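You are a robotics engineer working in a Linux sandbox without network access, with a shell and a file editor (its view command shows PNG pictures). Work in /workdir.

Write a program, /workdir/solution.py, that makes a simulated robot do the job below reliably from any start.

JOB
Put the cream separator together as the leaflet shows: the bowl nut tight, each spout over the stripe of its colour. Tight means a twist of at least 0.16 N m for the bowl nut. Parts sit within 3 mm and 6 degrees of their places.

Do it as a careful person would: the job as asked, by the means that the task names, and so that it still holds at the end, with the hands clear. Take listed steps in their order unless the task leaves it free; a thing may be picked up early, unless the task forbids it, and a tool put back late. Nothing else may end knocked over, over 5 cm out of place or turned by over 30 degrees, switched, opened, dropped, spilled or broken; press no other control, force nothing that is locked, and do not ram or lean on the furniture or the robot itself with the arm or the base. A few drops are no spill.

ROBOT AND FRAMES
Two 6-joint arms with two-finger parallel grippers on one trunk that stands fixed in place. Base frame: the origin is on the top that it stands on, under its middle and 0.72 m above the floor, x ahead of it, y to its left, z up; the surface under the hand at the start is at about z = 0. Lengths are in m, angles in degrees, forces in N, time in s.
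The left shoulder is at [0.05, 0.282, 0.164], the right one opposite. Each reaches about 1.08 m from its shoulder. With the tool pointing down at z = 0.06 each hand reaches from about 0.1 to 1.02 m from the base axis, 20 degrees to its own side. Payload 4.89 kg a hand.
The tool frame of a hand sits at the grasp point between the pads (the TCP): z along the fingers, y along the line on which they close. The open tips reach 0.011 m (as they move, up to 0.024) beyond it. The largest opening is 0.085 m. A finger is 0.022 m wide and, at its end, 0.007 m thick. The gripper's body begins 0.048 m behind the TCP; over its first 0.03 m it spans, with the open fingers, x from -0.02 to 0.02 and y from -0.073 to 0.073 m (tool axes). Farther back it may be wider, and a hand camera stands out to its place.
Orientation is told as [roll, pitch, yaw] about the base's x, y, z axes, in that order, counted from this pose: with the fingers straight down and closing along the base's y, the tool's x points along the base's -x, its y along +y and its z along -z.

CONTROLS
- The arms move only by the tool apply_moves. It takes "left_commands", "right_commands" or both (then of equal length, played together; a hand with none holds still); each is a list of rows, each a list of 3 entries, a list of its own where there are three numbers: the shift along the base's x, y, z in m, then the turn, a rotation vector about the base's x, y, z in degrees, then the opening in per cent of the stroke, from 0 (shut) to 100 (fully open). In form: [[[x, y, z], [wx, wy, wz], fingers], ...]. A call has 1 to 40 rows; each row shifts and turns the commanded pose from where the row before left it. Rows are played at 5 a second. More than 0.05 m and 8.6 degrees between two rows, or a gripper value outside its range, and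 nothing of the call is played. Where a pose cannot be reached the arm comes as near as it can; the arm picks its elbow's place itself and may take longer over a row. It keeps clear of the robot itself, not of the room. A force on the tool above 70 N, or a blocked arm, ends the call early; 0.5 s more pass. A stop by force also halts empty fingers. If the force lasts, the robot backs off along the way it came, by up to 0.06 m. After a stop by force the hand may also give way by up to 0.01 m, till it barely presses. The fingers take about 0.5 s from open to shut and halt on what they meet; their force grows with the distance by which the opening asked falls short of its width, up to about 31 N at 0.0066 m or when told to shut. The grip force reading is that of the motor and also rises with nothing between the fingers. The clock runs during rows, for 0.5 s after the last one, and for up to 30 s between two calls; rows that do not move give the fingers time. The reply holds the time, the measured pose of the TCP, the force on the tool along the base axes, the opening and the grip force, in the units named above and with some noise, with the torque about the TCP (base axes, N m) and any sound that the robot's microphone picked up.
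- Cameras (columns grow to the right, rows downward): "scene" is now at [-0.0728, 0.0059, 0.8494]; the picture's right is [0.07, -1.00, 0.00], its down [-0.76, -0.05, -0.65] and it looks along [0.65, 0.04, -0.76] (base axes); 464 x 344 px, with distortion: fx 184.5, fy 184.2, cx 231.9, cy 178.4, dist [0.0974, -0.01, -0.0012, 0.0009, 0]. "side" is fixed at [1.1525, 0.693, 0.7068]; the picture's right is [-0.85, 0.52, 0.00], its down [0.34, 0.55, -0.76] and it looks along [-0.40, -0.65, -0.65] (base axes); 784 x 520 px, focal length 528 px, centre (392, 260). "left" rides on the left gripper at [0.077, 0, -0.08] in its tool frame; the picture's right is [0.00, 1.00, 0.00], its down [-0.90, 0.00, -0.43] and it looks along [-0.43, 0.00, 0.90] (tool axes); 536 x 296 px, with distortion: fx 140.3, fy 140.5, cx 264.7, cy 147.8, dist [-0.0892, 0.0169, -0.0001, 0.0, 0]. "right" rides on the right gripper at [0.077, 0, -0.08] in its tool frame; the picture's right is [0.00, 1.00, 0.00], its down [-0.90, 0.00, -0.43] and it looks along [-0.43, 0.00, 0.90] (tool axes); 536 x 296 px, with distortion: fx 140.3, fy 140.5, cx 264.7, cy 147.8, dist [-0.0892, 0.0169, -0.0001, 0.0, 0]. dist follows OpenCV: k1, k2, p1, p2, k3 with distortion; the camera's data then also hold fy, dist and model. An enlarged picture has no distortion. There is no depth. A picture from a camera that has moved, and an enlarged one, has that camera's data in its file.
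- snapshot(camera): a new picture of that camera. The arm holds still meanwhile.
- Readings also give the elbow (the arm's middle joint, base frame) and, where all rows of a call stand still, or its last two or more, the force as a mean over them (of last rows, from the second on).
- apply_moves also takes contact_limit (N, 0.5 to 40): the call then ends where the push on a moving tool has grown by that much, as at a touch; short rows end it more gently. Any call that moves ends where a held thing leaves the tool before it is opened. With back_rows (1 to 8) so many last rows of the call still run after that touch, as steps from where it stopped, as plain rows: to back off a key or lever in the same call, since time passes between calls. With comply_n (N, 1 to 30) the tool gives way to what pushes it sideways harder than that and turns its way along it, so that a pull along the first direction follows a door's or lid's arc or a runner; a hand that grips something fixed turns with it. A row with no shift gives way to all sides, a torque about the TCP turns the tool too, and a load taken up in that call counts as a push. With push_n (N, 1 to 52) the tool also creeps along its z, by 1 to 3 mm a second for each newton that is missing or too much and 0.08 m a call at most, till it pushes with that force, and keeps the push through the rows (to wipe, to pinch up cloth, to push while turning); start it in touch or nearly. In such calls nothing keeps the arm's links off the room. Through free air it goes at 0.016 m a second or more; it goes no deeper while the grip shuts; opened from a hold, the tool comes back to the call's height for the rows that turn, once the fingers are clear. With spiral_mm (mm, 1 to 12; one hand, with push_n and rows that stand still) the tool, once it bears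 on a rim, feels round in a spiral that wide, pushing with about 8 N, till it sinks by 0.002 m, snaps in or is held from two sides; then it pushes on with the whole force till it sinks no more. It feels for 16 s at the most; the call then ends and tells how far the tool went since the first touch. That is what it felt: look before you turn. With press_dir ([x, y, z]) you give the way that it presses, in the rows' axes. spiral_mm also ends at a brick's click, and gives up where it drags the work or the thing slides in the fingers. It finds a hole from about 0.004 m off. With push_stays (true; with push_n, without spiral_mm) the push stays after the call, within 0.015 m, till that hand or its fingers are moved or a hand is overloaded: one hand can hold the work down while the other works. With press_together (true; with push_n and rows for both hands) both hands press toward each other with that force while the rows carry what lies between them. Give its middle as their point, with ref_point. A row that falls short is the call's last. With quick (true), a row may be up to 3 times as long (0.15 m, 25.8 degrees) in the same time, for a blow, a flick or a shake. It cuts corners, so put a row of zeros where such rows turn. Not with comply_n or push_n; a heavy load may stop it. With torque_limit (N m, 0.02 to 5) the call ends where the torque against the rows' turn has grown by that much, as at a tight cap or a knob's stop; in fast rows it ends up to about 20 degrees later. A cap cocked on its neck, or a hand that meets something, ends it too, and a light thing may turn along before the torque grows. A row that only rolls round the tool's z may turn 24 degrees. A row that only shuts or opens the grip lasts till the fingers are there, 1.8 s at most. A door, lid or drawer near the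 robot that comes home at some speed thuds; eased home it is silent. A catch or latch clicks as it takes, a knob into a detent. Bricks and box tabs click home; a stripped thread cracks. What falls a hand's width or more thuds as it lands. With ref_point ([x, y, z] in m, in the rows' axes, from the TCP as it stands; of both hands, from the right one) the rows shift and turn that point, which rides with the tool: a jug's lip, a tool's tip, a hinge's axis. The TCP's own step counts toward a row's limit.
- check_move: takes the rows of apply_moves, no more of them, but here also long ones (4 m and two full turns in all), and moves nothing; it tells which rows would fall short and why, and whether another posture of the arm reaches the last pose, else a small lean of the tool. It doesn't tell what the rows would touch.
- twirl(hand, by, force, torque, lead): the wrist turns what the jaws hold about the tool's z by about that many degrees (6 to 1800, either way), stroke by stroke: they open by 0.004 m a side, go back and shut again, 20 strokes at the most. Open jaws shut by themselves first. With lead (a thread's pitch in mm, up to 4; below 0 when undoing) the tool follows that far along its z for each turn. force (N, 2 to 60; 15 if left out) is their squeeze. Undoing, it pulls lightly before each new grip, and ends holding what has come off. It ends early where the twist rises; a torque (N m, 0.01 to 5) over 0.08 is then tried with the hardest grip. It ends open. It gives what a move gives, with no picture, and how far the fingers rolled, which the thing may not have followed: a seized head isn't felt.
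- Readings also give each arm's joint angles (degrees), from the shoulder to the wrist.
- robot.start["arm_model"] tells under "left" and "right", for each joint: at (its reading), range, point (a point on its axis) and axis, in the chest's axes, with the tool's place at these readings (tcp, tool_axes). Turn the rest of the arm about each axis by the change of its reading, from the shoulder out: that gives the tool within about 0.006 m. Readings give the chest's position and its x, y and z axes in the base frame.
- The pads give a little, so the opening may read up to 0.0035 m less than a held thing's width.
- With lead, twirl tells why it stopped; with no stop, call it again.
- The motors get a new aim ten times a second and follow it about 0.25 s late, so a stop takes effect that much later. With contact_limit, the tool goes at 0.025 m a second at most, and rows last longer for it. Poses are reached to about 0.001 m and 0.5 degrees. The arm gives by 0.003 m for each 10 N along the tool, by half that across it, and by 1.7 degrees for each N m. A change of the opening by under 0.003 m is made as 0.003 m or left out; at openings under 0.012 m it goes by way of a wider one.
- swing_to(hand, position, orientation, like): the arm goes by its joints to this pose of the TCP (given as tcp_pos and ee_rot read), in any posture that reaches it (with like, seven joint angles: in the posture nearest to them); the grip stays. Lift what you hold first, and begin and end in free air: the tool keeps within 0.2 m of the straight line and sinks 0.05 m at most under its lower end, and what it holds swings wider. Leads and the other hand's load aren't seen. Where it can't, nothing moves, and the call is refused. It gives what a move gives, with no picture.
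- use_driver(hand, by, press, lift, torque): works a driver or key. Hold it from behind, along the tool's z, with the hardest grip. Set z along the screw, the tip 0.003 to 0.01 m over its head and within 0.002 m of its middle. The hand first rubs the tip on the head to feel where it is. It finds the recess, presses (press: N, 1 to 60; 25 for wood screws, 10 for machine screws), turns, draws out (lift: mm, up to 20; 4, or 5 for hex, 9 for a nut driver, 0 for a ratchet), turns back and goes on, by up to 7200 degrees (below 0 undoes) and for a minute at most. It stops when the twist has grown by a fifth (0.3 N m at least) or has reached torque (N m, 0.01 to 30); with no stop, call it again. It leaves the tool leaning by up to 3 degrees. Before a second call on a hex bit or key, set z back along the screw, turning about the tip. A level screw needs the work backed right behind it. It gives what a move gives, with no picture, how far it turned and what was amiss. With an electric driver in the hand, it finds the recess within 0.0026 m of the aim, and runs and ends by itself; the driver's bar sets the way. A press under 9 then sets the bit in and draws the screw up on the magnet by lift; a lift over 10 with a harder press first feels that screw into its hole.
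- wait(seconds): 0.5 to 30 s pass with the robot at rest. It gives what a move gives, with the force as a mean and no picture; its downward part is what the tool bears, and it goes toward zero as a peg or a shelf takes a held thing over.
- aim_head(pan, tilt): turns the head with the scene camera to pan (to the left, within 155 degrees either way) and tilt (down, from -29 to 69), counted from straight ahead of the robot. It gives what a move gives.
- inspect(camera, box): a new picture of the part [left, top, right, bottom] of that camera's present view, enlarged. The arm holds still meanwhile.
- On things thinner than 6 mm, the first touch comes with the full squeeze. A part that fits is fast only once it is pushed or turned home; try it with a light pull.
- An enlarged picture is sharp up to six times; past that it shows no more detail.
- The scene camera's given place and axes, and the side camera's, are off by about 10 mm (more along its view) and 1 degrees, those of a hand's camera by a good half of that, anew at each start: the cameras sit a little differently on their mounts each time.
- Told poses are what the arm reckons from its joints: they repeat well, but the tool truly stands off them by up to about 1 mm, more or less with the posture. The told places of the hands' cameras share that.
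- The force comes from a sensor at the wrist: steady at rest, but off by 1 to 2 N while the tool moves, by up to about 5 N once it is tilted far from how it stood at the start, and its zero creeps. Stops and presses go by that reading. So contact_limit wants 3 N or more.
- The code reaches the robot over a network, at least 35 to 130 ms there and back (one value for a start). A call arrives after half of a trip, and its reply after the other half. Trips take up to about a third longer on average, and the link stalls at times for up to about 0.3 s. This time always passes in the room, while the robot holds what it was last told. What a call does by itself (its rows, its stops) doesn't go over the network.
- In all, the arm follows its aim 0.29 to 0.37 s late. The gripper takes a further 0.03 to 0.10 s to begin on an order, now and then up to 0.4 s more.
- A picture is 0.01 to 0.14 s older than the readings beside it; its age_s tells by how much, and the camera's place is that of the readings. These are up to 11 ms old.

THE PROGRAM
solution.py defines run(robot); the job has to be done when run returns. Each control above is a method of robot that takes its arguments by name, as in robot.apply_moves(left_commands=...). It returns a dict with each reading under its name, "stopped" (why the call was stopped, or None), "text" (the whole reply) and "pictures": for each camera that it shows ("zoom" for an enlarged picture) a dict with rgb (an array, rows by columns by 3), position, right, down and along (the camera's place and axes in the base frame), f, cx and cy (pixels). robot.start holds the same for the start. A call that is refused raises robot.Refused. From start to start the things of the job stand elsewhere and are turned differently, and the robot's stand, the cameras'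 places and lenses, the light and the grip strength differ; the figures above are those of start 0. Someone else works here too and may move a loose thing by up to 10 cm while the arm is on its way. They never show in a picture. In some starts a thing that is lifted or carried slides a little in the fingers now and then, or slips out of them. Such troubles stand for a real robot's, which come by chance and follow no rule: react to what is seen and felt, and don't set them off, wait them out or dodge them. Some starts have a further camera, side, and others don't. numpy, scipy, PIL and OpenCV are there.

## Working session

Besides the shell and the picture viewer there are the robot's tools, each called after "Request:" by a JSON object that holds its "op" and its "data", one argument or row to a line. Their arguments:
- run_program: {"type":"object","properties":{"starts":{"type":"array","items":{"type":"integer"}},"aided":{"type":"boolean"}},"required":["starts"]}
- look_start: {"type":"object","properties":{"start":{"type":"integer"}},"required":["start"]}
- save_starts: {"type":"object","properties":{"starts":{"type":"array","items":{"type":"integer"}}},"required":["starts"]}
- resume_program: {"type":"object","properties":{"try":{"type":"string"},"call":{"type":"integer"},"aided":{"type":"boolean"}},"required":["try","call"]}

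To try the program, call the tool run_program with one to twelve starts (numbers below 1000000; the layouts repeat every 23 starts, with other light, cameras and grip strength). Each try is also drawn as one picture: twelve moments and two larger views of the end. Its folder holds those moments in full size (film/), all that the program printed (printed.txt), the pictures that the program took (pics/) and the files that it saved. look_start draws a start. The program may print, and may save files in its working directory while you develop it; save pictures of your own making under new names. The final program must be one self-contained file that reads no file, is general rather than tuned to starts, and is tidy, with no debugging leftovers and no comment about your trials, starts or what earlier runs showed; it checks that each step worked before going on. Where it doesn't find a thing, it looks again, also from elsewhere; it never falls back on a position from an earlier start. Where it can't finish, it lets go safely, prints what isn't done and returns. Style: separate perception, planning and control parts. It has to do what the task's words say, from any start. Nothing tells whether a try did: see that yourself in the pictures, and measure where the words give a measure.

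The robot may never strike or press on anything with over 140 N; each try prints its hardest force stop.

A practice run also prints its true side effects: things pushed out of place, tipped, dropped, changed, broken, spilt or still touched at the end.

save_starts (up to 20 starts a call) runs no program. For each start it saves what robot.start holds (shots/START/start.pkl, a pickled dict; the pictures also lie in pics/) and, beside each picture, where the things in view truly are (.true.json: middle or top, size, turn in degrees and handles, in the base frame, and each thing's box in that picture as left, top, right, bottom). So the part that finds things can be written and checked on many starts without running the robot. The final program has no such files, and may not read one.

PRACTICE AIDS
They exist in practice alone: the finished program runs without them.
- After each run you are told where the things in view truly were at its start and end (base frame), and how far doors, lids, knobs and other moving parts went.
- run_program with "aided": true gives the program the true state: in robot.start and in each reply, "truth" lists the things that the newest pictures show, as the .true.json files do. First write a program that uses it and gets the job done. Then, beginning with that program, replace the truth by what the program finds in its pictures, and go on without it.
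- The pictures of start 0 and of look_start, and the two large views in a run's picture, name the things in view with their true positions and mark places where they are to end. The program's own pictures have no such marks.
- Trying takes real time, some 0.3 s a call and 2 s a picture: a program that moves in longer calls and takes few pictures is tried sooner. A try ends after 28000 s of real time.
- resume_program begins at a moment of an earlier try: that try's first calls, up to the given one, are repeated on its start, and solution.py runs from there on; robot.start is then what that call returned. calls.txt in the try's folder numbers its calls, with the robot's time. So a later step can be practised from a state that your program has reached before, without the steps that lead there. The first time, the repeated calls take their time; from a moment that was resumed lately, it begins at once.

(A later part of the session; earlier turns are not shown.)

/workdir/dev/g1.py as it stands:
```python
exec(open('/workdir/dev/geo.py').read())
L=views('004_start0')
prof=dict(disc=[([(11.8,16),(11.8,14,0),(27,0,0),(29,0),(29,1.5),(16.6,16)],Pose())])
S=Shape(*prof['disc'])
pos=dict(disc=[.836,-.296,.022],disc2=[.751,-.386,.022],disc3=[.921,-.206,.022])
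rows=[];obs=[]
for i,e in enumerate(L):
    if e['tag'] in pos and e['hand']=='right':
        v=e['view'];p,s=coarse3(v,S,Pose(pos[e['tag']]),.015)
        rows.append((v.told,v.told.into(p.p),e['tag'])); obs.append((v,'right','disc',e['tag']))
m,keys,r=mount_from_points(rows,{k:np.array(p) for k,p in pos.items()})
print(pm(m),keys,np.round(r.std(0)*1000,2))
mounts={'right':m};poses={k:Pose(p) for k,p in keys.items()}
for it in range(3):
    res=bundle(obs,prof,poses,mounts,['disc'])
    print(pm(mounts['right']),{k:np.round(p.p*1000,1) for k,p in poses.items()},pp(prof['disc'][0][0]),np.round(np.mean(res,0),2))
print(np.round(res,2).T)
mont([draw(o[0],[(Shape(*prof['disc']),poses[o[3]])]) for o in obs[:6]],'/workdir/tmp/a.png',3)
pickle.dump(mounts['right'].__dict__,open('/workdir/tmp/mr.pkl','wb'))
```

```bash
cd /workdir; ls runs | tail -30; ls runs/033_start105; cat tmp/g1.py; grep -n "==== 14 " -A400 runs/024_start59/dev.txt | grep -v "^[0-9]*-.\{12\}     [lr] " | cut -c1-190 | head -120
```

```text
027_start83
027_start87
028_start69
029_start69
030_start69
031_start12
031_start48
031_start69
031_start70
031_start74
031_start76
031_start77
032_start48
032_start69
032_start76
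032_start77
032_start85
032_start86
032_start88
032_start92
033_start100
033_start101
033_start102
033_start103
033_start105
033_start106
033_start107
033_start20
033_start21
033_start22
calls.txt
film
film.png
pics
printed.txt
solution.py
exec(open('/workdir/dev/rep.py').read())
import re
for d in sorted(glob.glob('/workdir/runs/032_*')):
    T=open(d+'/dev.txt').read(); run=d.split('/')[-1]
    if 'take_seat TANK' not in T: continue
    def tru(name,who='take_seat'):
        m=[x for x in re.finditer(rf'L(\d+) {who} {name} s(\S+) n\d+ d\((\S+)\).*?(?: \| true\((\S+)\).*)?\n',T)]
        if not m: return None,None
        m=m[-1]; r=L(run,int(m[1])); f=r[-1]
        return f.pose.p*1000, (None if not m[4] else (f.pose.p*1000+np.array(eval(m[4]))))
    try:
        f,ft=tru('FOOT'); b=ft[:2]
    except Exception as e: print(run,'x',e); continue
    cal=re.findall(r'calibrate (\w+) .*base \((\S+)\)',T)
    s=f'{run} '+' '.join(f"{h[0]}{np.round(np.array(eval(p))[:2]-b,1)}" for h,p in cal)
    for n in ('HOOD','MILK_SPOUT','CREAM_SPOUT','CHAMBER','FLOAT','TANK'):
        f,ft=tru(n); s+=f" {n[:4]} {np.round(f[:2]-b,1)}"+(f"T{np.round(ft[:2]-b,1)}" if ft is not None and n!='HOOD' else '')
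    hs=[re.findall(rf'fitting {n} (\w)\w+ \[.*?\]>\[ *(\S+) +(\S+)',T)[-1] for n in ('blue spout','yellow spout','float chamber','milk tank')]
    print(re.sub(r' +',' ',s).replace('[ ','['),' '.join(h[0]+h[1]+'/'+h[2] for h in hs))
409: 364  667.4 ==== 14 fitting the blue spout
410- 364  667.4 fitting yellow spout left [-70. -10.   0.]>[-61. -10.   0.] from (895.2,373.4,9.3) drop 0.000 c0.0,0.0 [0.7s]
411- 364  667.4 fitting float chamber left [ 75. -20.  -0.]>[ 60. -20.   0.] from (907.9,163.8,8.7) drop 0.000 c0.0,0.0 [0.6s]
412- 364  667.4 fitting float left [-45.  20.   0.]>[-45.  20.  -0.] from (906.5,46.2,8.8) drop 0.000 c0.0,0.0 [0.6s]
413- 364  667.4 fitting milk tank left [60. 18.  0.]>[45. 18.  0.] from (710.3,429.5,8.6) drop 0.000 c0.0,0.0 [0.8s]
414- 364  667.4 fitting stopper left [-60.  45.  -0.]>[-60.  45.  -0.] from (535.3,29.0,-0.9) drop 0.000 c0.0,0.0 [1.1s]
415- 364  667.4 fitting blue spout left [ 30. -10.  -0.]>[-60. -10.  -0.] from (725.8,138.8,9.0) drop 0.000 c0.0,0.4 [6.9s]
416- 365  679.3     l 2 (713.5,-4.8,215.5) [-48.1  75.1   0.3] w85.3 F[-1.1, -0.3, 5.1] Mz0.11 
417- 366  680.6     l 1 (713.5,-4.8,215.3) [-48.1  75.1   0.3] w16.6 F[-1.3, -0.5, 5.1] Mz0.14 
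418- 367  685.1     l 19 (751.7,100.7,222.8) [ 29.8 -10.    0.1] w16.6 F[1.4, 0.2, 0.5] Mz0.0 
419- 368  685.1   L136 confirm MILK_SPOUT s0.81 n621 d(-0.3,0.3,-0.1) a0.0 tilt0.0 yaw-0.7 | true(0.1,0.3,1.0) tilt 0 yaw 0.0
420- 369  685.1   L137 confirm HOLDER s0.83 n73 d(-0.3,0.5,-0.7) a0.0 tilt0.0
421- 369  685.1   L138 confirm CHAMBER s0.50 n28 d(0.1,1.7,0.3) a0.0 tilt0.0
422- 370  690.6     l 22c (750.8,99.4,129.9) [ 29.2 -10.2  -0.4] w16.6 F[0.6, 0.3, 0.6] Mz0.01 
423- 371  690.6   L139 confirm MILK_SPOUT s0.76 n482 d(0.2,0.0,0.2) a0.0 tilt0.0 yaw-0.9 | true(-0.0,0.4,0.7) tilt 0 yaw 0.0
424- 372  692.5     l 5c (750.7,99.2,111.3) [29.3 -9.9  0.1] w16.6 F[0.6, 0.0, 0.6] Mz0.01 
425- 373  693.5     l 1 (750.7,99.1,111.5) [ 29.3 -10.    0. ] w4.3 F[0.8, -0.4, 0.9] Mz0.0 
426- 374  695.7     l 7 (750.4,99.1,222.1) [ 29.3 -10.    0. ] w4.3 F[1.1, 0.8, -1.9] Mz0.01 
427- 375  701.3     l 20 (680.5,-36.6,253.8) [-60.2  -9.7  -0.1] w4.3 F[1.0, 0.8, -1.4] Mz0.05 
428- 376  701.3   L140 find_held MILK_SPOUT s0.75 n584 d(-1.5,0.3,-0.2) a0.5 tilt0.5 yaw-90.2 | true(2.2,0.7,0.9) tilt 0 yaw -88.0
429- 377  705.3     l 15c (681.9,-36.3,196.0) [-59.7 -10.2   0. ] w4.0 F[1.5, 0.6, -1.1] Mz0.06 
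430- 378  705.3   L141 find_held MILK_SPOUT s0.67 n476 d(-3.6,2.6,-5.4) a3.0 tilt2.9 yaw-89.9 | true(2.6,0.0,0.2) tilt 3 yaw -87.0
431- 379  705.3   L142 sight_stack STACK s0.64 n876 d(0.8,-1.1,-1.9) a0.0 tilt0.0
432- 380  707.8     l 5c (683.8,-38.9,201.2) [-60.   -8.3   0.7] w4.0 F[0.9, 0.5, -1.8] Mz0.02 
433- 381  707.8   L143 find_held MILK_SPOUT s0.78 n550 d(-0.2,-0.3,-0.6) a0.3 tilt0.8 yaw-90.1 | true(2.1,0.3,0.3) tilt 1 yaw -87.0
434- 382  707.8   L144 sight_stack STACK s0.59 n936 d(-0.2,0.6,-1.8) a0.0 tilt0.0
435- 383  710.3     l 5c (683.5,-38.2,186.6) [-60.   -8.2   0.8] w4.0 F[0.8, -0.1, -0.1] Mz0.06 STOP
436- 384  711.4     l 1 (683.5,-38.1,186.6) [-60.   -8.2   0.8] w15.8 F[0.7, -0.1, -0.3] Mz0.04 
437- 385  713.1     l 5 (683.5,-38.1,254.0) [-60.   -8.1   0.8] w15.8 F[0.9, 0.8, -1.3] Mz0.03 
438- 386  713.1   L145 take_seat MILK_SPOUT s0.78 n454 d(0.6,-0.2,-1.0) a0.1 tilt0.1 yaw-89.7 | true(1.9,0.1,0.8) tilt 0 yaw -87.0
439- 386  713.1 ==== 15 fitting the yellow spout
440- 386  713.1 fitting float chamber left [ 75. -20.  -0.]>[ 60. -20.   0.] from (907.9,163.8,8.7) drop 0.000 c0.0,0.0 [0.5s]
441- 386  713.1 fitting float left [-45.  20.   0.]>[-45.  20.  -0.] from (906.5,46.2,8.8) drop 0.000 c0.0,0.0 [0.5s]
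442- 386  713.1 fitting milk tank left [60. 18.  0.]>[45. 18.  0.] from (710.3,429.5,8.6) drop 0.000 c0.0,0.0 [0.8s]
443- 386  713.1 fitting stopper left [-60.  45.  -0.]>[-60.  45.  -0.] from (535.3,29.0,-0.9) drop 0.000 c0.0,0.0 [1.0s]
444- 386  713.1 fitting yellow spout left [-70. -10.   0.]>[-61. -10.   0.] from (895.2,373.4,9.3) drop 0.000 c0.0,0.0 [0.6s]
445- 387  719.6     l 11 (852.3,356.2,217.0) [-70.2 -10.    0.1] w15.8 F[0.9, 0.3, -0.7] Mz0.06 
446- 388  719.6   L146 confirm CREAM_SPOUT s0.81 n576 d(-0.6,0.0,0.2) a0.0 tilt0.0 yaw79.9
447- 390  726.8     l 31c (851.9,355.3,76.7) [-70.3 -10.1  -0.3] w15.8 F[0.7, 0.3, 0.0] Mz0.05 
448- 391  726.8   L147 confirm CREAM_SPOUT s0.75 n475 d(0.3,0.2,-0.4) a0.0 tilt0.0 yaw79.8
449- 392  728.6     l 5c (852.1,355.5,57.9) [-70.2 -10.    0.2] w15.8 F[1.0, 0.7, 0.3] Mz0.06 
450- 393  729.8     l 1 (852.1,355.5,57.8) [-70.2  -9.9   0.1] w4.3 F[0.7, 0.9, 0.2] Mz0.06 
451- 394  732.3     l 9 (851.2,355.3,216.1) [-70.2 -10.    0.1] w4.3 F[0.7, 0.4, -1.7] Mz0.05 
452- 395  736.1     l 14 (680.7,-36.9,240.8) [-61.  -10.    0.1] w4.3 F[1.6, 0.4, -0.4] Mz0.07 
453- 396  736.1   L148 find_held CREAM_SPOUT s0.77 n412 d(-0.6,-1.1,-4.0) a2.8 tilt2.9 yaw90.4
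454- 397  738.5     l 7c (681.8,-35.2,224.4) [-62.7 -11.9  -0.4] w4.3 F[1.3, 0.7, -0.6] Mz0.07 
455- 398  738.5   L149 find_held CREAM_SPOUT s0.74 n440 d(-0.1,0.1,0.4) a0.1 tilt0.9 yaw88.8
456- 399  738.5   L150 sight_stack STACK s0.65 n1269 d(0.1,-0.1,-0.2) a0.0 tilt0.0
457- 400  741.0     l 5c (681.9,-36.2,211.4) [-62.1 -11.8   0. ] w4.3 F[1.4, 0.2, 0.0] Mz0.07 STOP
458- 401  742.3     l 1 (681.9,-36.2,211.4) [-62.1 -11.8   0. ] w15.8 F[1.2, 0.4, -0.3] Mz0.07 
459- 402  743.6     l 3 (682.1,-36.1,239.4) [-62.1 -11.8   0. ] w15.8 F[1.2, 0.4, -1.0] Mz0.06 
460- 403  743.6   L151 take_seat CREAM_SPOUT s0.72 n456 d(0.0,-0.1,-1.4) a1.0 tilt1.0 yaw89.4
461- 403  743.6 ==== 16 fitting the float chamber
462- 403  743.6 fitting float left [-45.  20.   0.]>[-45.  20.  -0.] from (906.5,46.2,8.8) drop 0.000 c0.0,0.0 [0.5s]
463- 403  743.6 fitting milk tank left [60. 18.  0.]>[45. 18.  0.] from (710.3,429.5,8.6) drop 0.000 c0.0,0.0 [0.7s]
464- 403  743.6 fitting stopper left [-60.  45.  -0.]>[-60.  45.  -0.] from (535.3,29.0,-0.9) drop 0.000 c0.0,0.0 [1.0s]
465- 403  743.6 fitting float chamber left [ 75. -20.  -0.]>[ 60. -20.   0.] from (907.9,163.8,8.7) drop 0.000 c0.0,0.0 [0.5s]
466- 404  752.6     l 26 (864.5,180.4,179.0) [ 75.  -19.9   0.1] w15.8 F[0.1, -0.1, 1.1] Mz-0.01 
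467- 405  752.6   L152 confirm CHAMBER s0.82 n614 d(-0.3,-0.3,0.1) a0.0 tilt0.0
468- 406  752.6   L153 confirm FLOAT s0.72 n115 d(0.7,-1.1,-1.1) a0.0 tilt0.0
469- 407  757.6     l 20c (864.3,180.1,86.4) [ 75.  -19.9   0. ] w15.8 F[-0.2, -0.5, 1.7] Mz0.01 
470- 408  757.6   L154 confirm CHAMBER s0.79 n533 d(0.2,-0.2,0.3) a0.0 tilt0.0
471- 409  759.5     l 5c (864.2,180.3,66.7) [ 74.9 -20.4  -0.2] w15.8 F[0.7, 0.2, 1.6] Mz-0.02 
472- 410  760.6     l 1 (864.1,180.3,66.6) [ 75.  -20.3  -0.1] w4.7 F[0.6, 0.1, 1.5] Mz-0.04 
473- 411  762.7     l 7 (863.8,180.1,179.1) [ 75.  -20.4  -0.1] w4.7 F[0.6, -0.4, -0.6] Mz-0.03 
474- 412  765.6     l 10 (682.8,16.3,277.7) [ 60.1 -19.9   0.3] w4.7 F[0.1, 0.4, -0.2] Mz0.02 
475- 413  765.6   L155 find_held CHAMBER s0.61 n451 d(-1.2,-0.4,2.7) a1.8 tilt1.7
476- 414  768.1     l 8c (684.2,16.4,255.8) [ 59.7 -20.6   0.4] w4.7 F[0.2, 0.0, 0.0] Mz0.01 
477- 415  768.1   L156 find_held CHAMBER s0.77 n457 d(0.8,-1.7,-1.3) a2.1 tilt2.2
478- 416  768.1   L157 sight_stack STACK s0.79 n1231 d(0.0,-0.3,-0.2) a0.0 tilt0.0
479- 417  770.4     l 4c (684.0,17.2,257.5) [ 60.4 -20.1   1.5] w4.7 F[0.5, -0.2, -0.4] Mz-0.02 
480- 418  770.4   L158 find_held CHAMBER s0.77 n461 d(-0.1,-0.2,0.2) a0.1 tilt1.1
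481- 419  770.4   L159 sight_stack STACK s0.82 n1274 d(-0.3,-0.4,-0.1) a0.0 tilt0.0
482- 420  772.9     l 5c (683.9,16.2,244.8) [ 60.4 -20.1   1.4] w4.7 F[0.0, 0.5, 1.0] Mz0.04 STOP
483- 421  773.8     l 1 (683.9,16.2,244.7) [ 60.4 -20.1   1.4] w15.8 F[0.0, 0.2, 0.5] Mz0.02 
484- 422  775.1     l 3 (683.8,16.3,278.3) [ 60.4 -20.1   1.4] w15.8 F[0.6, 0.1, 0.0] Mz-0.02 
485- 423  775.1   L160 take_seat CHAMBER s0.74 n517 d(-0.2,-0.3,-0.9) a0.2 tilt0.2
486- 423  775.1 ==== 17 fitting the float
487- 423  775.1 fitting milk tank left [60. 18.  0.]>[45. 18.  0.] from (710.3,429.5,8.6) drop 0.000 c0.0,0.0 [0.7s]
488- 423  775.1 fitting stopper left [-60.  45.  -0.]>[-60.  45.  -0.] from (535.3,29.0,-0.9) drop 0.000 c0.0,0.0 [0.9s]
489- 423  775.1 fitting float left [-45.  20.   0.]>[-45.  20.  -0.] from (906.5,46.2,8.8) drop 0.000 c0.0,0.0 [0.4s]
490- 424  778.6     l 1 (683.9,16.3,278.3) [ 60.4 -20.1   1.4] w32.0 F[0.7, 0.0, 0.1] Mz-0.02 
491- 425  782.9     l 18 (904.2,49.0,161.7) [-45.1  19.9   0. ] w32.0 F[-0.4, 0.0, 1.1] Mz0.01 
492- 426  782.9   L161 confirm FLOAT s0.73 n413 d(1.4,-0.3,-0.1) a0.0 tilt0.0
493- 428  788.2     l 22c (905.4,48.8,71.6) [-45.   20.    0.1] w32.0 F[-0.8, -0.4, 1.8] Mz0.04 
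494- 429  788.2   L162 confirm FLOAT s0.65 n384 d(-0.1,0.1,0.1) a0.0 tilt0.0
495- 430  790.2     l 6c (904.7,48.7,50.0) [-45.   20.    0.1] w32.0 F[0.3, -0.4, 1.6] Mz0.01 
496- 431  791.4     l 1 (904.7,48.7,50.1) [-45.   20.    0.1] w15.1 F[0.3, -0.5, 1.7] Mz0.0 
497- 432  793.5     l 7 (904.5,48.9,161.8) [-45.  20.   0.] w15.1 F[0.2, 0.3, 1.1] Mz-0.02 
498- 433  796.3     l 10 (717.3,-8.9,287.2) [-44.9  20.1  -0.1] w15.1 F[0.1, -0.4, 2.0] Mz0.02 
499- 434  796.3   L163 find_held FLOAT s0.56 n302 d(-0.5,-0.7,0.8) a0.2 tilt0.4
500- 435  798.9     l 8c (717.4,-9.5,256.2) [-44.9  20.1  -0.1] w15.1 F[0.5, 0.2, 1.3] Mz-0.03 
501- 436  798.9   L164 find_held FLOAT s0.77 n237 d(0.5,0.2,-0.2) a0.1 tilt0.3
502- 437  798.9   L165 sight_stack STACK s0.76 n1358 d(0.2,0.6,-1.2) a0.0 tilt0.0
503- 438  801.9     l 8c (718.3,-8.6,237.9) [-44.9  20.1   0. ] w15.1 F[0.1, -0.8, 3.1] Mz0.03 STOP
504- 439  803.0     l 1 (718.2,-8.6,237.8) [-44.9  20.1   0. ] w32.4 F[-0.2, -0.4, 2.0] Mz0.04 
505- 440  804.5     l 4 (718.5,-8.7,287.7) [-44.9  20.1  -0.1] w32.4 F[-0.1, -0.5, 0.8] Mz0.03 
506- 441  804.5   L166 take_seat FLOAT s0.83 n260 d(0.7,-0.2,-0.9) a0.2 tilt0.2
507- 441  804.5 ==== 18 fitting the milk tank
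508- 441  804.5 fitting stopper left [-60.  45.  -0.]>[-60.  45.  -0.] from (535.3,29.0,-0.9) drop 0.000 c0.0,0.0 [0.9s]
509- 441  804.5 fitting milk tank left [60. 18.  0.]>[45. 18.  0.] from (710.3,429.5,8.6) drop 0.000 c0.0,0.0 [0.6s]
510- 442  807.3     l 1 (718.5,-8.7,287.8) [-44.9  20.1   0. ] w40.3 F[-0.2, -0.8, 0.9] Mz0.04 
511- 443  810.6     l 13 (716.8,-14.3,304.7) [45.  18.  -0.3] w40.3 F[1.3, 0.3, -0.4] Mz0.06 
512- 444  810.6   L167 sight_stack STACK s0.67 n1415 d(-0.4,-0.2,-1.2) a0.0 tilt0.0
513- 445  814.2     l 12 (708.0,425.1,206.8) [59.7 18.   0.3] w40.3 F[1.6, -0.2, 0.3] Mz0.11 
514- 446  814.2   L168 confirm TANK s0.89 n689 d(-0.2,0.3,0.6) a0.0 tilt0.0 | true(-0.1,0.2,0.6) tilt 0
515- 448  818.9     l 19c (709.0,425.5,120.3) [60.3 17.6 -0. ] w40.3 F[2.0, 0.6, -0.3] Mz0.1 
516- 449  818.9   L169 confirm TANK s0.84 n640 d(-0.2,-0.1,-0.3) a0.0 tilt0.0 | true(0.2,0.3,0.8) tilt 0
517- 450  823.4     l 18c (707.0,424.9,47.0) [59.8 18.3 -0.1] w40.3 F[0.7, 0.8, 0.6] Mz0.05 
518- 451  824.5     l 1 (707.0,424.8,47.2) [59.8 18.3 -0.1] w22.7 F[0.9, 0.6, 0.7] Mz0.07 
519- 452  827.0     l 9 (706.7,425.5,206.6) [59.8 18.3 -0.1] w22.7 F[0.7, 0.4, -3.0] Mz0.06 
520- 453  830.2     l 12 (716.0,-15.9,303.7) [45.  18.3  0.1] w22.7 F[0.7, 0.6, -2.2] Mz0.03 
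521- 454  830.2   L170 find_held TANK s0.42 n126 d(-3.0,-2.8,-1.9) a3.3 tilt3.0 | true(1.8,2.6,3.3) tilt 0
522- 454  830.2   L171 find_held TANK s0.50 n112 d(-5.4,-4.0,-8.8) a21.8 tilt21.5 | true(-5.0,-4.8,13.0) tilt 0
523- 455  833.4     l 10c (710.8,-23.1,283.3) [45.3 38.5 -0.6] w22.7 F[1.2, 1.1, -1.7] Mz0.05 
524- 456  833.4   L172 find_held TANK s0.42 n160 d(3.0,1.1,-2.0) a0.1 tilt1.1 | true(-10.5,-9.4,11.2) tilt 20
525- 456  833.4   L173 find_held TANK s0.47 n164 d(2.1,2.0,-0.9) a1.3 tilt0.1 | true(-9.0,-9.8,10.1) tilt 20
526- 457  835.4     l 4c (708.1,-24.2,285.1) [44.8 37.6 -0.8] w22.7 F[1.5, 0.7, -2.1] Mz0.1 
527- 458  835.4   L174 find_held TANK s0.40 n170 d(0.9,-0.6,-0.7) a0.7 tilt1.5 | true(-10.7,-9.3,11.3) tilt 19
528- 458  835.4   L175 find_held TANK s0.49 n171 d(-0.1,0.0,0.1) a0.1 tilt0.8 | true(-9.2,-9.5,10.5) tilt 19
```

```bash
cd /workdir; cat src/40_scene.py
```

```text
# --------------------------------------------------------------------------- perception: the scene

SEEN = 0.24
ENOUGH_EDGE = 25
UPRIGHT, OVERTURNED = 4, 50
STRIPE_WIDTH = 32
STRIPE_RINGS = ((0.0595, 0.063, 2), (0.058, 0.066, 1.5), (0.053, 0.0702, 0), (0.0505, 0.0702, 0))


@dataclass(eq=False)
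class Thing:
    """A thing where it was last seen. It is lost once a picture shows that it is no longer there.
    Its misses are the grips that failed: the points where the fingers shut, with the tool's axes."""
    kind: Kind
    pose: Pose
    lost: bool = False
    misses: list = field(default_factory=list)

    @property
    def solid(self):
        return self.kind.shape, self.pose

    @property
    def middle(self):
        return self.pose.out(self.kind.body.middle)

    @property
    def points(self):
        return self.pose.out(self.kind.shape.skin)

    def shares_place(self, other):
        """Whether the two stand round one axis, though neither belongs in the other."""
        belongs = self.kind is stopper and other.kind is holder and self.pose.tilt < 10
        return gap(self.middle, other.middle) < 0.012 and not belongs

    def overlaps(self, other):
        points = other.pose.into(self.pose.out(self.kind.body.skin))
        return 0.012 < gap(self.middle, other.middle) < 0.25 and other.kind.shape.distance(points).min() < -0.0015

    @property
    def misses_here(self):
        return [miss for miss in self.misses if gap(miss.p, self.middle) < 0.04]


def hues(colours):
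    logs = np.log(colours + 8)
    return logs[..., [0, 2]] - logs[..., [1]]


def framing(views, point):
    return [view for view in views if view.frames(point, -15)] or views


def squared(kind, pose):
    """The same pose, with a turn about the part's own axis that does not depend on how it was found."""
    if kind.has_tube:
        return pose
    if pose.tilt < OVERTURNED:
        return Pose(pose.p, between(UP, pose.axis))
    return Pose(pose.p, turn("z", heading(pose.axis)) @ turn("y", pose.tilt))


def rest_leeway(kind, pose):
    if pose.tilt < UPRIGHT:
        return spread((4, 4, 1.2 * (kind is not dasher)), 0, 4 * kind.has_tube)
    return spread((4, 4, 0.5), 0.5, 6) if kind is stopper else spread((4, 4, 1.2), 2, 2)


def hue_match(views, kind, pose, others):
    """How well the pictures show the colour of a kind of thing at a pose, from 0 to 1. Colours fade in a glare."""
    colours = np.vstack([np.zeros((0, 3)), *(view.colours(kind.shape, pose, others) for view in views)])
    if not len(colours):
        return 0.0
    glare = colours.max(1)
    dull = glare <= max(150, np.percentile(glare, 20))
    fade = np.clip((250 - np.median(glare[dull])) / 100, 0.3, 1)
    off = np.linalg.norm(np.median(hues(colours[dull]), axis=0) - fade * np.array(kind.hue))
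    return np.exp(-0.5 * (max(0.0, off - 0.12) / 0.14) ** 2)


def piece_fit(views, shape, piece, pose, others):
    """How well the pictures show one piece of a shape."""
    return fit(views, piece, pose, spread(0.2), [(shape, pose), *others], reach=0.0005)


def rated(views, kind, found, others=()):
    """A fit whose support also counts how well the colour matches, and that each piece is there."""
    support, pose = found.support, found.pose
    for part in kind.shape.parts if len(kind.shape.pieces) > 1 else ():
        piece = piece_fit(views, kind.shape, part, pose, others)
        if piece.count > found.count / 5:
            support = min(support, np.sqrt(found.support * piece.support))
    return Fit(pose, support * hue_match(views, kind, pose, others), found.count)


def turned_to_tube(views, kind, pose, turns, step, others=()):
    """A spout's pose, turned about its axis to where the pictures show its tube; unturned if they don't."""
    poses = [pose * Pose(R=turn("z", degrees)) for degrees in turns]
    scores = [scan(views, kind.shape.parts[1], at, np.zeros((1, 3)), step, [(kind.shape, at), *others])[0] for at in poses]
    return poses[np.argmax(scores)] if max(scores) > 0.08 else pose


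def locate_part(views, kind, poses, spans, leeway, others, frame=None):
    """Locates a kind of thing as any shape, but minds that a spout's tube may be turned further off."""
    found = locate(views, kind.shape, poses, spans, leeway, others, frame)
    if not kind.has_tube or not views:
        return found
    pose = turned_to_tube(views, kind, found.pose, np.arange(-15, 15.1, 0.5), 0.001, others)
    return max(found, fit(views, kind.shape, pose, leeway, others, frame), key=lambda one: one.support)


def fit_rough(views, kind, rough, leeway, others=()):
    """The fit of a kind of thing near a rough pose; a spout's tube may point anywhere."""
    found = fit(views, kind.body, rough, leeway, others, reach=0.004)
    if not kind.has_tube or found.support < 0.8 * SEEN:
        return found
    turned = turned_to_tube(views, kind, found.pose, range(0, 360, 2), 0.003, others)
    return fit(views, kind.shape, turned, leeway, others, reach=0.004)


def rest_groups(kind):
    """Groups of like poses in which a kind of thing may have come to lie: upright, leaning on something or overturned."""
    yield [Pose(), Pose(UP * (kind.height - BOARD))][:1 + bool(kind.perch)]
    for tilt in (16, 32) * (kind is not stopper) + kind.falls:
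        step = 30 if tilt < OVERTURNED else 15 if tilt < 180 else 360
        yield [kind.body.lying(np.zeros(3), direction, tilt) for direction in range(0, 360, step)]


def find_leaflet(views, tipped=0):
    """The fit of the leaflet on its easel, which may be tipped back by about some degrees."""
    bottom = (0.55, -0.35, EASEL_DEPTH * np.sin(np.radians(tipped)) - 0.001)
    poses = [Pose(bottom, turn("z", yaw) @ turn("y", -EASEL_LEAN - tipped)) for yaw in range(-12, 13, 4)]
    shifts = lattice((0.12, 0.25, 0), 0.005)
    scores = np.array([scan(views, LEAFLET, pose, shifts, 0.005) for pose in poses])
    k, j = np.unravel_index(scores.argmax(), scores.shape)
    poses = [Pose(poses[k].p + shifts[j], turn("z", yaw) @ poses[k].R) for yaw in range(-5, 6)]
    found = locate(views, LEAFLET, poses, (0.02, 0.02, 0), spread((10, 10, 0), 0, 3))
    return fit(views, LEAFLET, found.pose, spread(10, 2, 2), reach=0.01) if tipped else found


def find_stripes(views, stand, solids):
    """The headings of the blue and the yellow stripe on the stand's red shoulder, or None."""
    outward = np.array([level(degrees) for degrees in range(360)])
    fading, blueness = np.zeros((2, 360)), np.zeros((2, 360))
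    for view, (radius, height, slope) in product(views, STRIPE_RINGS):
        points, normals = stand.p + outward * radius + UP * height, unit(outward * slope + UP)
        shown = view.visible(points + normals * 0.001, normals, solids)
        shown &= (unit(view.camera.p - points) * normals).sum(1) > 0.2
        red, blue = hues(sample(view.rgb, view.project(points))).T
        blueness += [blue * shown, shown]
        for k in (1, 2, 3):
            both = np.roll(shown, k) & np.roll(shown, -k)
            fading += [(np.roll(red, k) - np.roll(red, -k)) * both, both]
    fading, blueness = (total / np.maximum(count, 1) for total, count in (fading, blueness))
    sides = np.maximum([np.roll(fading, STRIPE_WIDTH // 2), -np.roll(fading, -STRIPE_WIDTH // 2)], 0)
    scores = np.sqrt(sides.prod(0))
    first = scores.argmax()
    second = (scores * (np.abs(wrap(np.arange(360) - first)) > STRIPE_WIDTH)).argmax()
    (less, yellow), (more, blue) = sorted((np.roll(blueness, 12 - k)[:25].mean(), k) for k in (first, second))
    return {milk_spout: blue, cream_spout: yellow} if scores[second] > 0.07 and more - less > 0.08 else None


def find_held(views, thing, tool, width, held_point, others):
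    """The fit of a thing in the fingers, which may have slid there or turned about the held point.
    It has no support unless it lies against both pads."""
    frame, fits = Pose(tool.out(held_point), tool.R), []
    for span, swings in ((0.005, (-4, 0, 4)), (0.016, range(-30, 31, 6))):
        poses = [frame * Pose(R=turn("y", swing)) * frame.inverse() * thing.pose for swing in swings]
        found = locate_part(views, thing.kind, poses, (span,) * 3, spread((3, 1.5, 3), (2.5, 5), 3), others, frame)
        skin = tool.into(found.pose.out(thing.kind.body.skin))
        found.support *= all(abs(pad.distance(skin).min()) < 0.003 for pad in finger_blocks(width)[:2])
        fits.append(found)
        if found.support > 2 * SEEN:
            break
    return fits[-1] if fits[-1].support > fits[0].support + 0.1 else fits[0]


class Scene:
    """What is known of the table: the loose things, the stack from the stand up, and what never moves.
    The centre is the stand's place as both hands first found it."""

    def __init__(self):
        self.loose, self.stack, self.perches, self.furniture = [], [], [], {}
        self.board, self.spots, self.stripes, self.centre = None, [], None, np.zeros(3)

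    def solids(self, *without):
        return self.perches + [thing.solid for thing in self.stack + self.loose if thing not in without]

    def without(self, *things):
        rest = copy(self)
        rest.loose = [other for other in self.loose if other not in things]
        return rest

    def others(self, but):
        return [thing for thing in self.stack + self.loose if thing is not but and not thing.lost]

    def neighbours(self, thing, reach):
        return [other for other in self.others(thing) if other in self.loose and gap(other.middle, thing.middle) < reach]

    def is_open(self, thing, but=None):
        """Whether a thing's place is not that of another one, and not under the furniture."""
        covers = (shape.pieces[0][0].hides(pose.into([thing.middle]), pose.into(thing.middle + UP))[0]
                  for shape, pose in self.furniture.items())
        return not any(thing.shares_place(other) for other in self.others(but)) and not any(covers)

    def is_free(self, thing, but=None):
        """Whether a thing can be at its place with all the others where they were last seen."""
        return self.is_open(thing, but) and not any(thing.overlaps(other) for other in self.others(but))

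    def ground(self, points):
        """The height of the board or of the table under some points."""
        return BOARD * (PLANK.distance(self.board.into(points) * [1, 1, 0] - UP * 0.001) < 0)

    def settled(self, middle, direction):
        """The pose in which the stopper comes to lie with its middle over a point."""
        poses = [STOPPER.lying(middle, direction, tilt) for tilt in range(70, 104)]
        poses = [pose.raised((self.ground(points) - points[:, 2]).max()) for pose in poses for points in [pose.out(STOPPER.skin)]]
        return min(poses, key=lambda pose: pose.out(UP * STOPPER_BALANCE)[2])

    def fit_lying_stopper(self, views, rough, span, turns, others=()):
        """The fit of the stopper near a rough pose: on the board, on the table or across the board's edge."""
        for span, turns in ((span, turns), (0.003, (-3, 0, 3))):
            poses = [self.settled(rough.out(STOPPER.middle) + [ahead * span, 0, 0], heading(rough.axis) + turned)
                     for ahead in (-0.6, 0, 0.6) for turned in turns]
            found = locate(views, STOPPER, poses, (span, span, 0), rest_leeway(stopper, rough), others, step=span / 8)
            rough = found.pose
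        return found

    def lacks(self, kind):
        return sum(thing.kind is kind for thing in self.loose + self.stack) < kind.count

    def add(self, thing):
        self.loose.append(thing)
        if thing.kind.perch and abs(thing.pose.p[2] - thing.kind.height) < 0.005:
            self.perches.append((thing.kind.perch, Pose((*thing.pose.p[:2], BOARD))))

    def candidates(self, views, kind, region):
        """The likeliest free places in a region at which a kind of thing stands waiting, the best first."""
        waiting, fits = Pose(UP * kind.height), []
        for rough in sweep(views, kind.body, [waiting], region, kind.count + 5, lambda pose: self.is_free(Thing(kind, pose))):
            near = framing(views, rough.out(kind.body.middle))
            fits.append(rated(near, kind, fit_rough(near, kind, rough, rest_leeway(kind, rough))))
        return sorted(fits, key=lambda found: -found.support)

    def add_waiting(self, views, kinds, region):
        """Adds the things of some kinds that the pictures show standing in a region."""
        offers = [(found, kind) for kind in kinds for found in self.candidates(views, kind, region)]
        for found, kind in sorted(offers, key=lambda offer: -offer[0].support):
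            thing = Thing(kind, found.pose)
            if found.support > SEEN and self.lacks(kind) and self.is_free(thing):
                self.add(thing)

    def fit_stray(self, views, thing, rough):
        """The fit near a rough pose of a thing that may lie anyhow."""
        kind, others = thing.kind, self.solids(thing)
        views = framing(views, rough.out(kind.body.middle))
        if kind is stopper and rough.tilt > OVERTURNED:
            found = self.fit_lying_stopper(views, rough, 0.016, (-6, 0, 6, 174, 180, 186), others)
        else:
            found = fit_rough(views, kind, rough, spread(4, 10, 10), others)
        if kind.perch is PEG:
            flipped = fit_rough(views, kind, found.pose * Pose(UP * 0.002, DOWN), spread(4, 10, 10), others)
            found = max(found, flipped, key=lambda one: one.evidence)
        if found.pose.tilt < UPRIGHT:
            upright = Pose(found.pose.p, turn("z", found.pose.yaw))
            found = fit(views, kind.shape, upright, rest_leeway(kind, upright), others)
            sunk = self.ground(found.pose.p[None])[0] - found.pose.p[2]
            found.pose = found.pose.raised(sunk * (abs(sunk) < 0.003))
        return rated(views, kind, replace(found, pose=squared(kind, found.pose)), others)

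    def strays(self, views, thing, region):
        """The likeliest places in a region of a thing that may lie anyhow, the best first. It may have pushed others aside."""
        def is_open(pose):
            return self.is_open(Thing(thing.kind, pose), thing)

        def merit(found):
            there = replace(thing, pose=found.pose)
            return found.evidence * 0.7 ** (len(there.misses_here) + (not self.is_free(there, thing)))

        fits = [self.fit_stray(views, thing, rough) for group in rest_groups(thing.kind)
                for rough in sweep(views, thing.kind.body, group, region, 5 + len(group) // 3, is_open, self.ground)]
        best, middle = [], thing.kind.body.middle
        for found in sorted((found for found in fits if found.support > SEEN / 2), key=merit, reverse=True):
            if is_open(found.pose) and all(gap(found.pose.out(middle), other.pose.out(middle)) > 0.02 for other in best):
                best.append(found)
        return best

    def mark_stand(self, views, region):
        """Whether one of the pictures, which need not agree closely, shows the stand; it then begins the stack."""
        fits = [found for view in views for found in self.candidates([view], base, region)[:1] if found.count > 6 * ENOUGH_EDGE]
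        best = max(fits, key=lambda found: found.support, default=None)
        if best and best.support > 1.3 * SEEN:
            self.stack = [Thing(base, Pose((*best.pose.p[:2], BOARD)))]
        return bool(self.stack)

    def mark_dasher(self, views, region):
        """Whether the pictures show the dasher in a region."""
        found = [found for found in self.candidates(views, dasher, region)[:1] if found.support > SEEN]
        if found:
            self.furniture[DASHER_BLADES] = found[0].pose
        return bool(found)

    def mark_leaflet(self, views):
        """Whether the pictures show the leaflet standing."""
        found = views and find_leaflet(views)
        if found and found.support > max(SEEN, find_leaflet(views, 42).support - SEEN):
            self.furniture[LEAFLET_ROOM] = found.pose
        return LEAFLET_ROOM in self.furniture

    def mark_board(self, views):
        """Finds the board round the stand, and keeps the arms off the clutter beside it and by the trunk."""
        leeway = spread((2, 2, 0), 0, 0.2)
        self.board = locate(views, DRYING_BOARD, [self.stack[0].pose], (0.01, 0.01, 0), leeway, self.solids()).pose
        self.furniture[DRYING_BOARD] = self.board.raised(TIP_FLOOR)
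        self.spots = [spot for spot in self.board.p + lattice((0.5, 0.8, 0), 0.03) if self.ground(drum(spot, 0.05, 0)).all()]
        left = self.board.out(PLANK.high)[1] + 0.05
        for low, high in (((0.135, -0.19, 0), (0.33, 0.3, 0.125)), ((0.3, left, 0), (1.1, 1.2, 0.16))):
            self.furniture[Shape(Block(low, high), spacing=0.1)] = Pose()

    def confirm(self, views, thing, span=0.008):
        """Whether the pictures show a thing near its place, which is then set right; None if they can't tell."""
        kind, others = thing.kind, self.solids(thing)
        if kind is stopper and thing.pose.tilt > OVERTURNED:
            found = self.fit_lying_stopper(views, thing.pose, span, (-8, -4, 0, 4, 8), others)
        else:
            found = locate_part(views, kind, [thing.pose], (span, span, 0), rest_leeway(kind, thing.pose), others)
        if found.count < ENOUGH_EDGE:
            return None
        found = rated(views, kind, found, others)
        if found.support > SEEN:
            thing.pose = found.pose
        return bool(found.support > SEEN)

    def sight_stack(self, views, mouth, others):
        """Whether the pictures show the stack round a point near its place, which is then set right.
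        The discs are left out of that: their rims lie too close together to be told apart."""
        origin = self.stack[0].pose
        shape = Shape(*((solid, origin.inverse() * thing.pose * place) for thing in self.stack if thing.kind is not disc
                        for solid, place in thing.kind.shape.pieces), spacing=0.02)
        others = others + [thing.solid for thing in self.stack if thing.kind is disc]
        found = locate(views, shape, [origin], (0.004, 0.004, 0), spread((1.5, 1.5, 0.7)), others, Pose(mouth))
        if found.count < ENOUGH_EDGE or found.support < SEEN:
            return False
        for thing in self.stack:
            thing.pose = thing.pose.shifted((found.pose.p - origin.p) * [1, 1, 0])
        return True

    def take_seat(self, views, thing, step):
        """Whether the pictures show a thing on its seat; it then joins the stack. Else it is taken to be
        where they show it, or lost."""
        kind, seat, others = thing.kind, self.seat(step), self.solids(thing)
        leeway = spread((1.2, 1.2, 4), 4, 4 * kind.has_tube)
        for span in (0.002, 0.007):
            found = locate_part(views, kind, [seat.raised(0.007)], (span, span, 0.009), leeway, others)
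            if found.support > 1.5 * SEEN:
                break
        pose, height = squared(kind, found.pose), found.pose.p[2] - seat.p[2]
        support = found.support * hue_match(views, kind, pose, others) ** 0.5
        if kind.has_tube:
            support = min(support, piece_fit(views, kind.shape, kind.shape.parts[1], pose, others).support)
        thing.lost = support < SEEN or height < (-0.0018 if self.stack[-1].kind is kind else -0.005)
        thing.pose = seat if thing.lost else pose
        askew = pose.tilt > 3.5 or kind.has_tube and abs(wrap(pose.yaw - seat.yaw)) > 2.8
        if thing.lost or height > step.doubt or gap(pose.p, seat.p) > min(step.doubt, 0.003) or askew:
            return False
        thing.pose = Pose(seat.p, turn("z", pose.yaw))
        self.loose.remove(thing)
        self.stack.append(thing)
        return True

    def seat(self, step):
        """The pose that a step's part is to end in."""
        onto = next(thing for thing in self.stack if thing.kind is step.onto)
        yaw = self.stripes[step.kind] if step.kind.has_tube else 0
        return Pose((*onto.pose.p[:2], self.stack[0].pose.p[2] + step.seat), turn("z", yaw))

    def parts(self, step):
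        """The loose things that a step can be done with: those that lean first, overturned and lost ones last."""
        things = [thing for thing in self.loose if thing.kind is step.kind]
        return sorted(things, key=lambda thing: (thing.lost, thing.pose.tilt > OVERTURNED, len(thing.misses_here),
                                                 thing.pose.tilt < UPRIGHT, gap(thing.pose.p, self.stack[0].pose.p)))

    def ahead(self, step):
        """The scene as it will be when a step's turn has come."""
        later = copy(self)
        later.stack = list(self.stack)
        for earlier in STEPS[len(self.stack) - 1:STEPS.index(step)]:
            later = later.without(next(iter(later.parts(earlier)), None))
            later.stack.append(Thing(earlier.kind, later.seat(earlier)))
        return later
```

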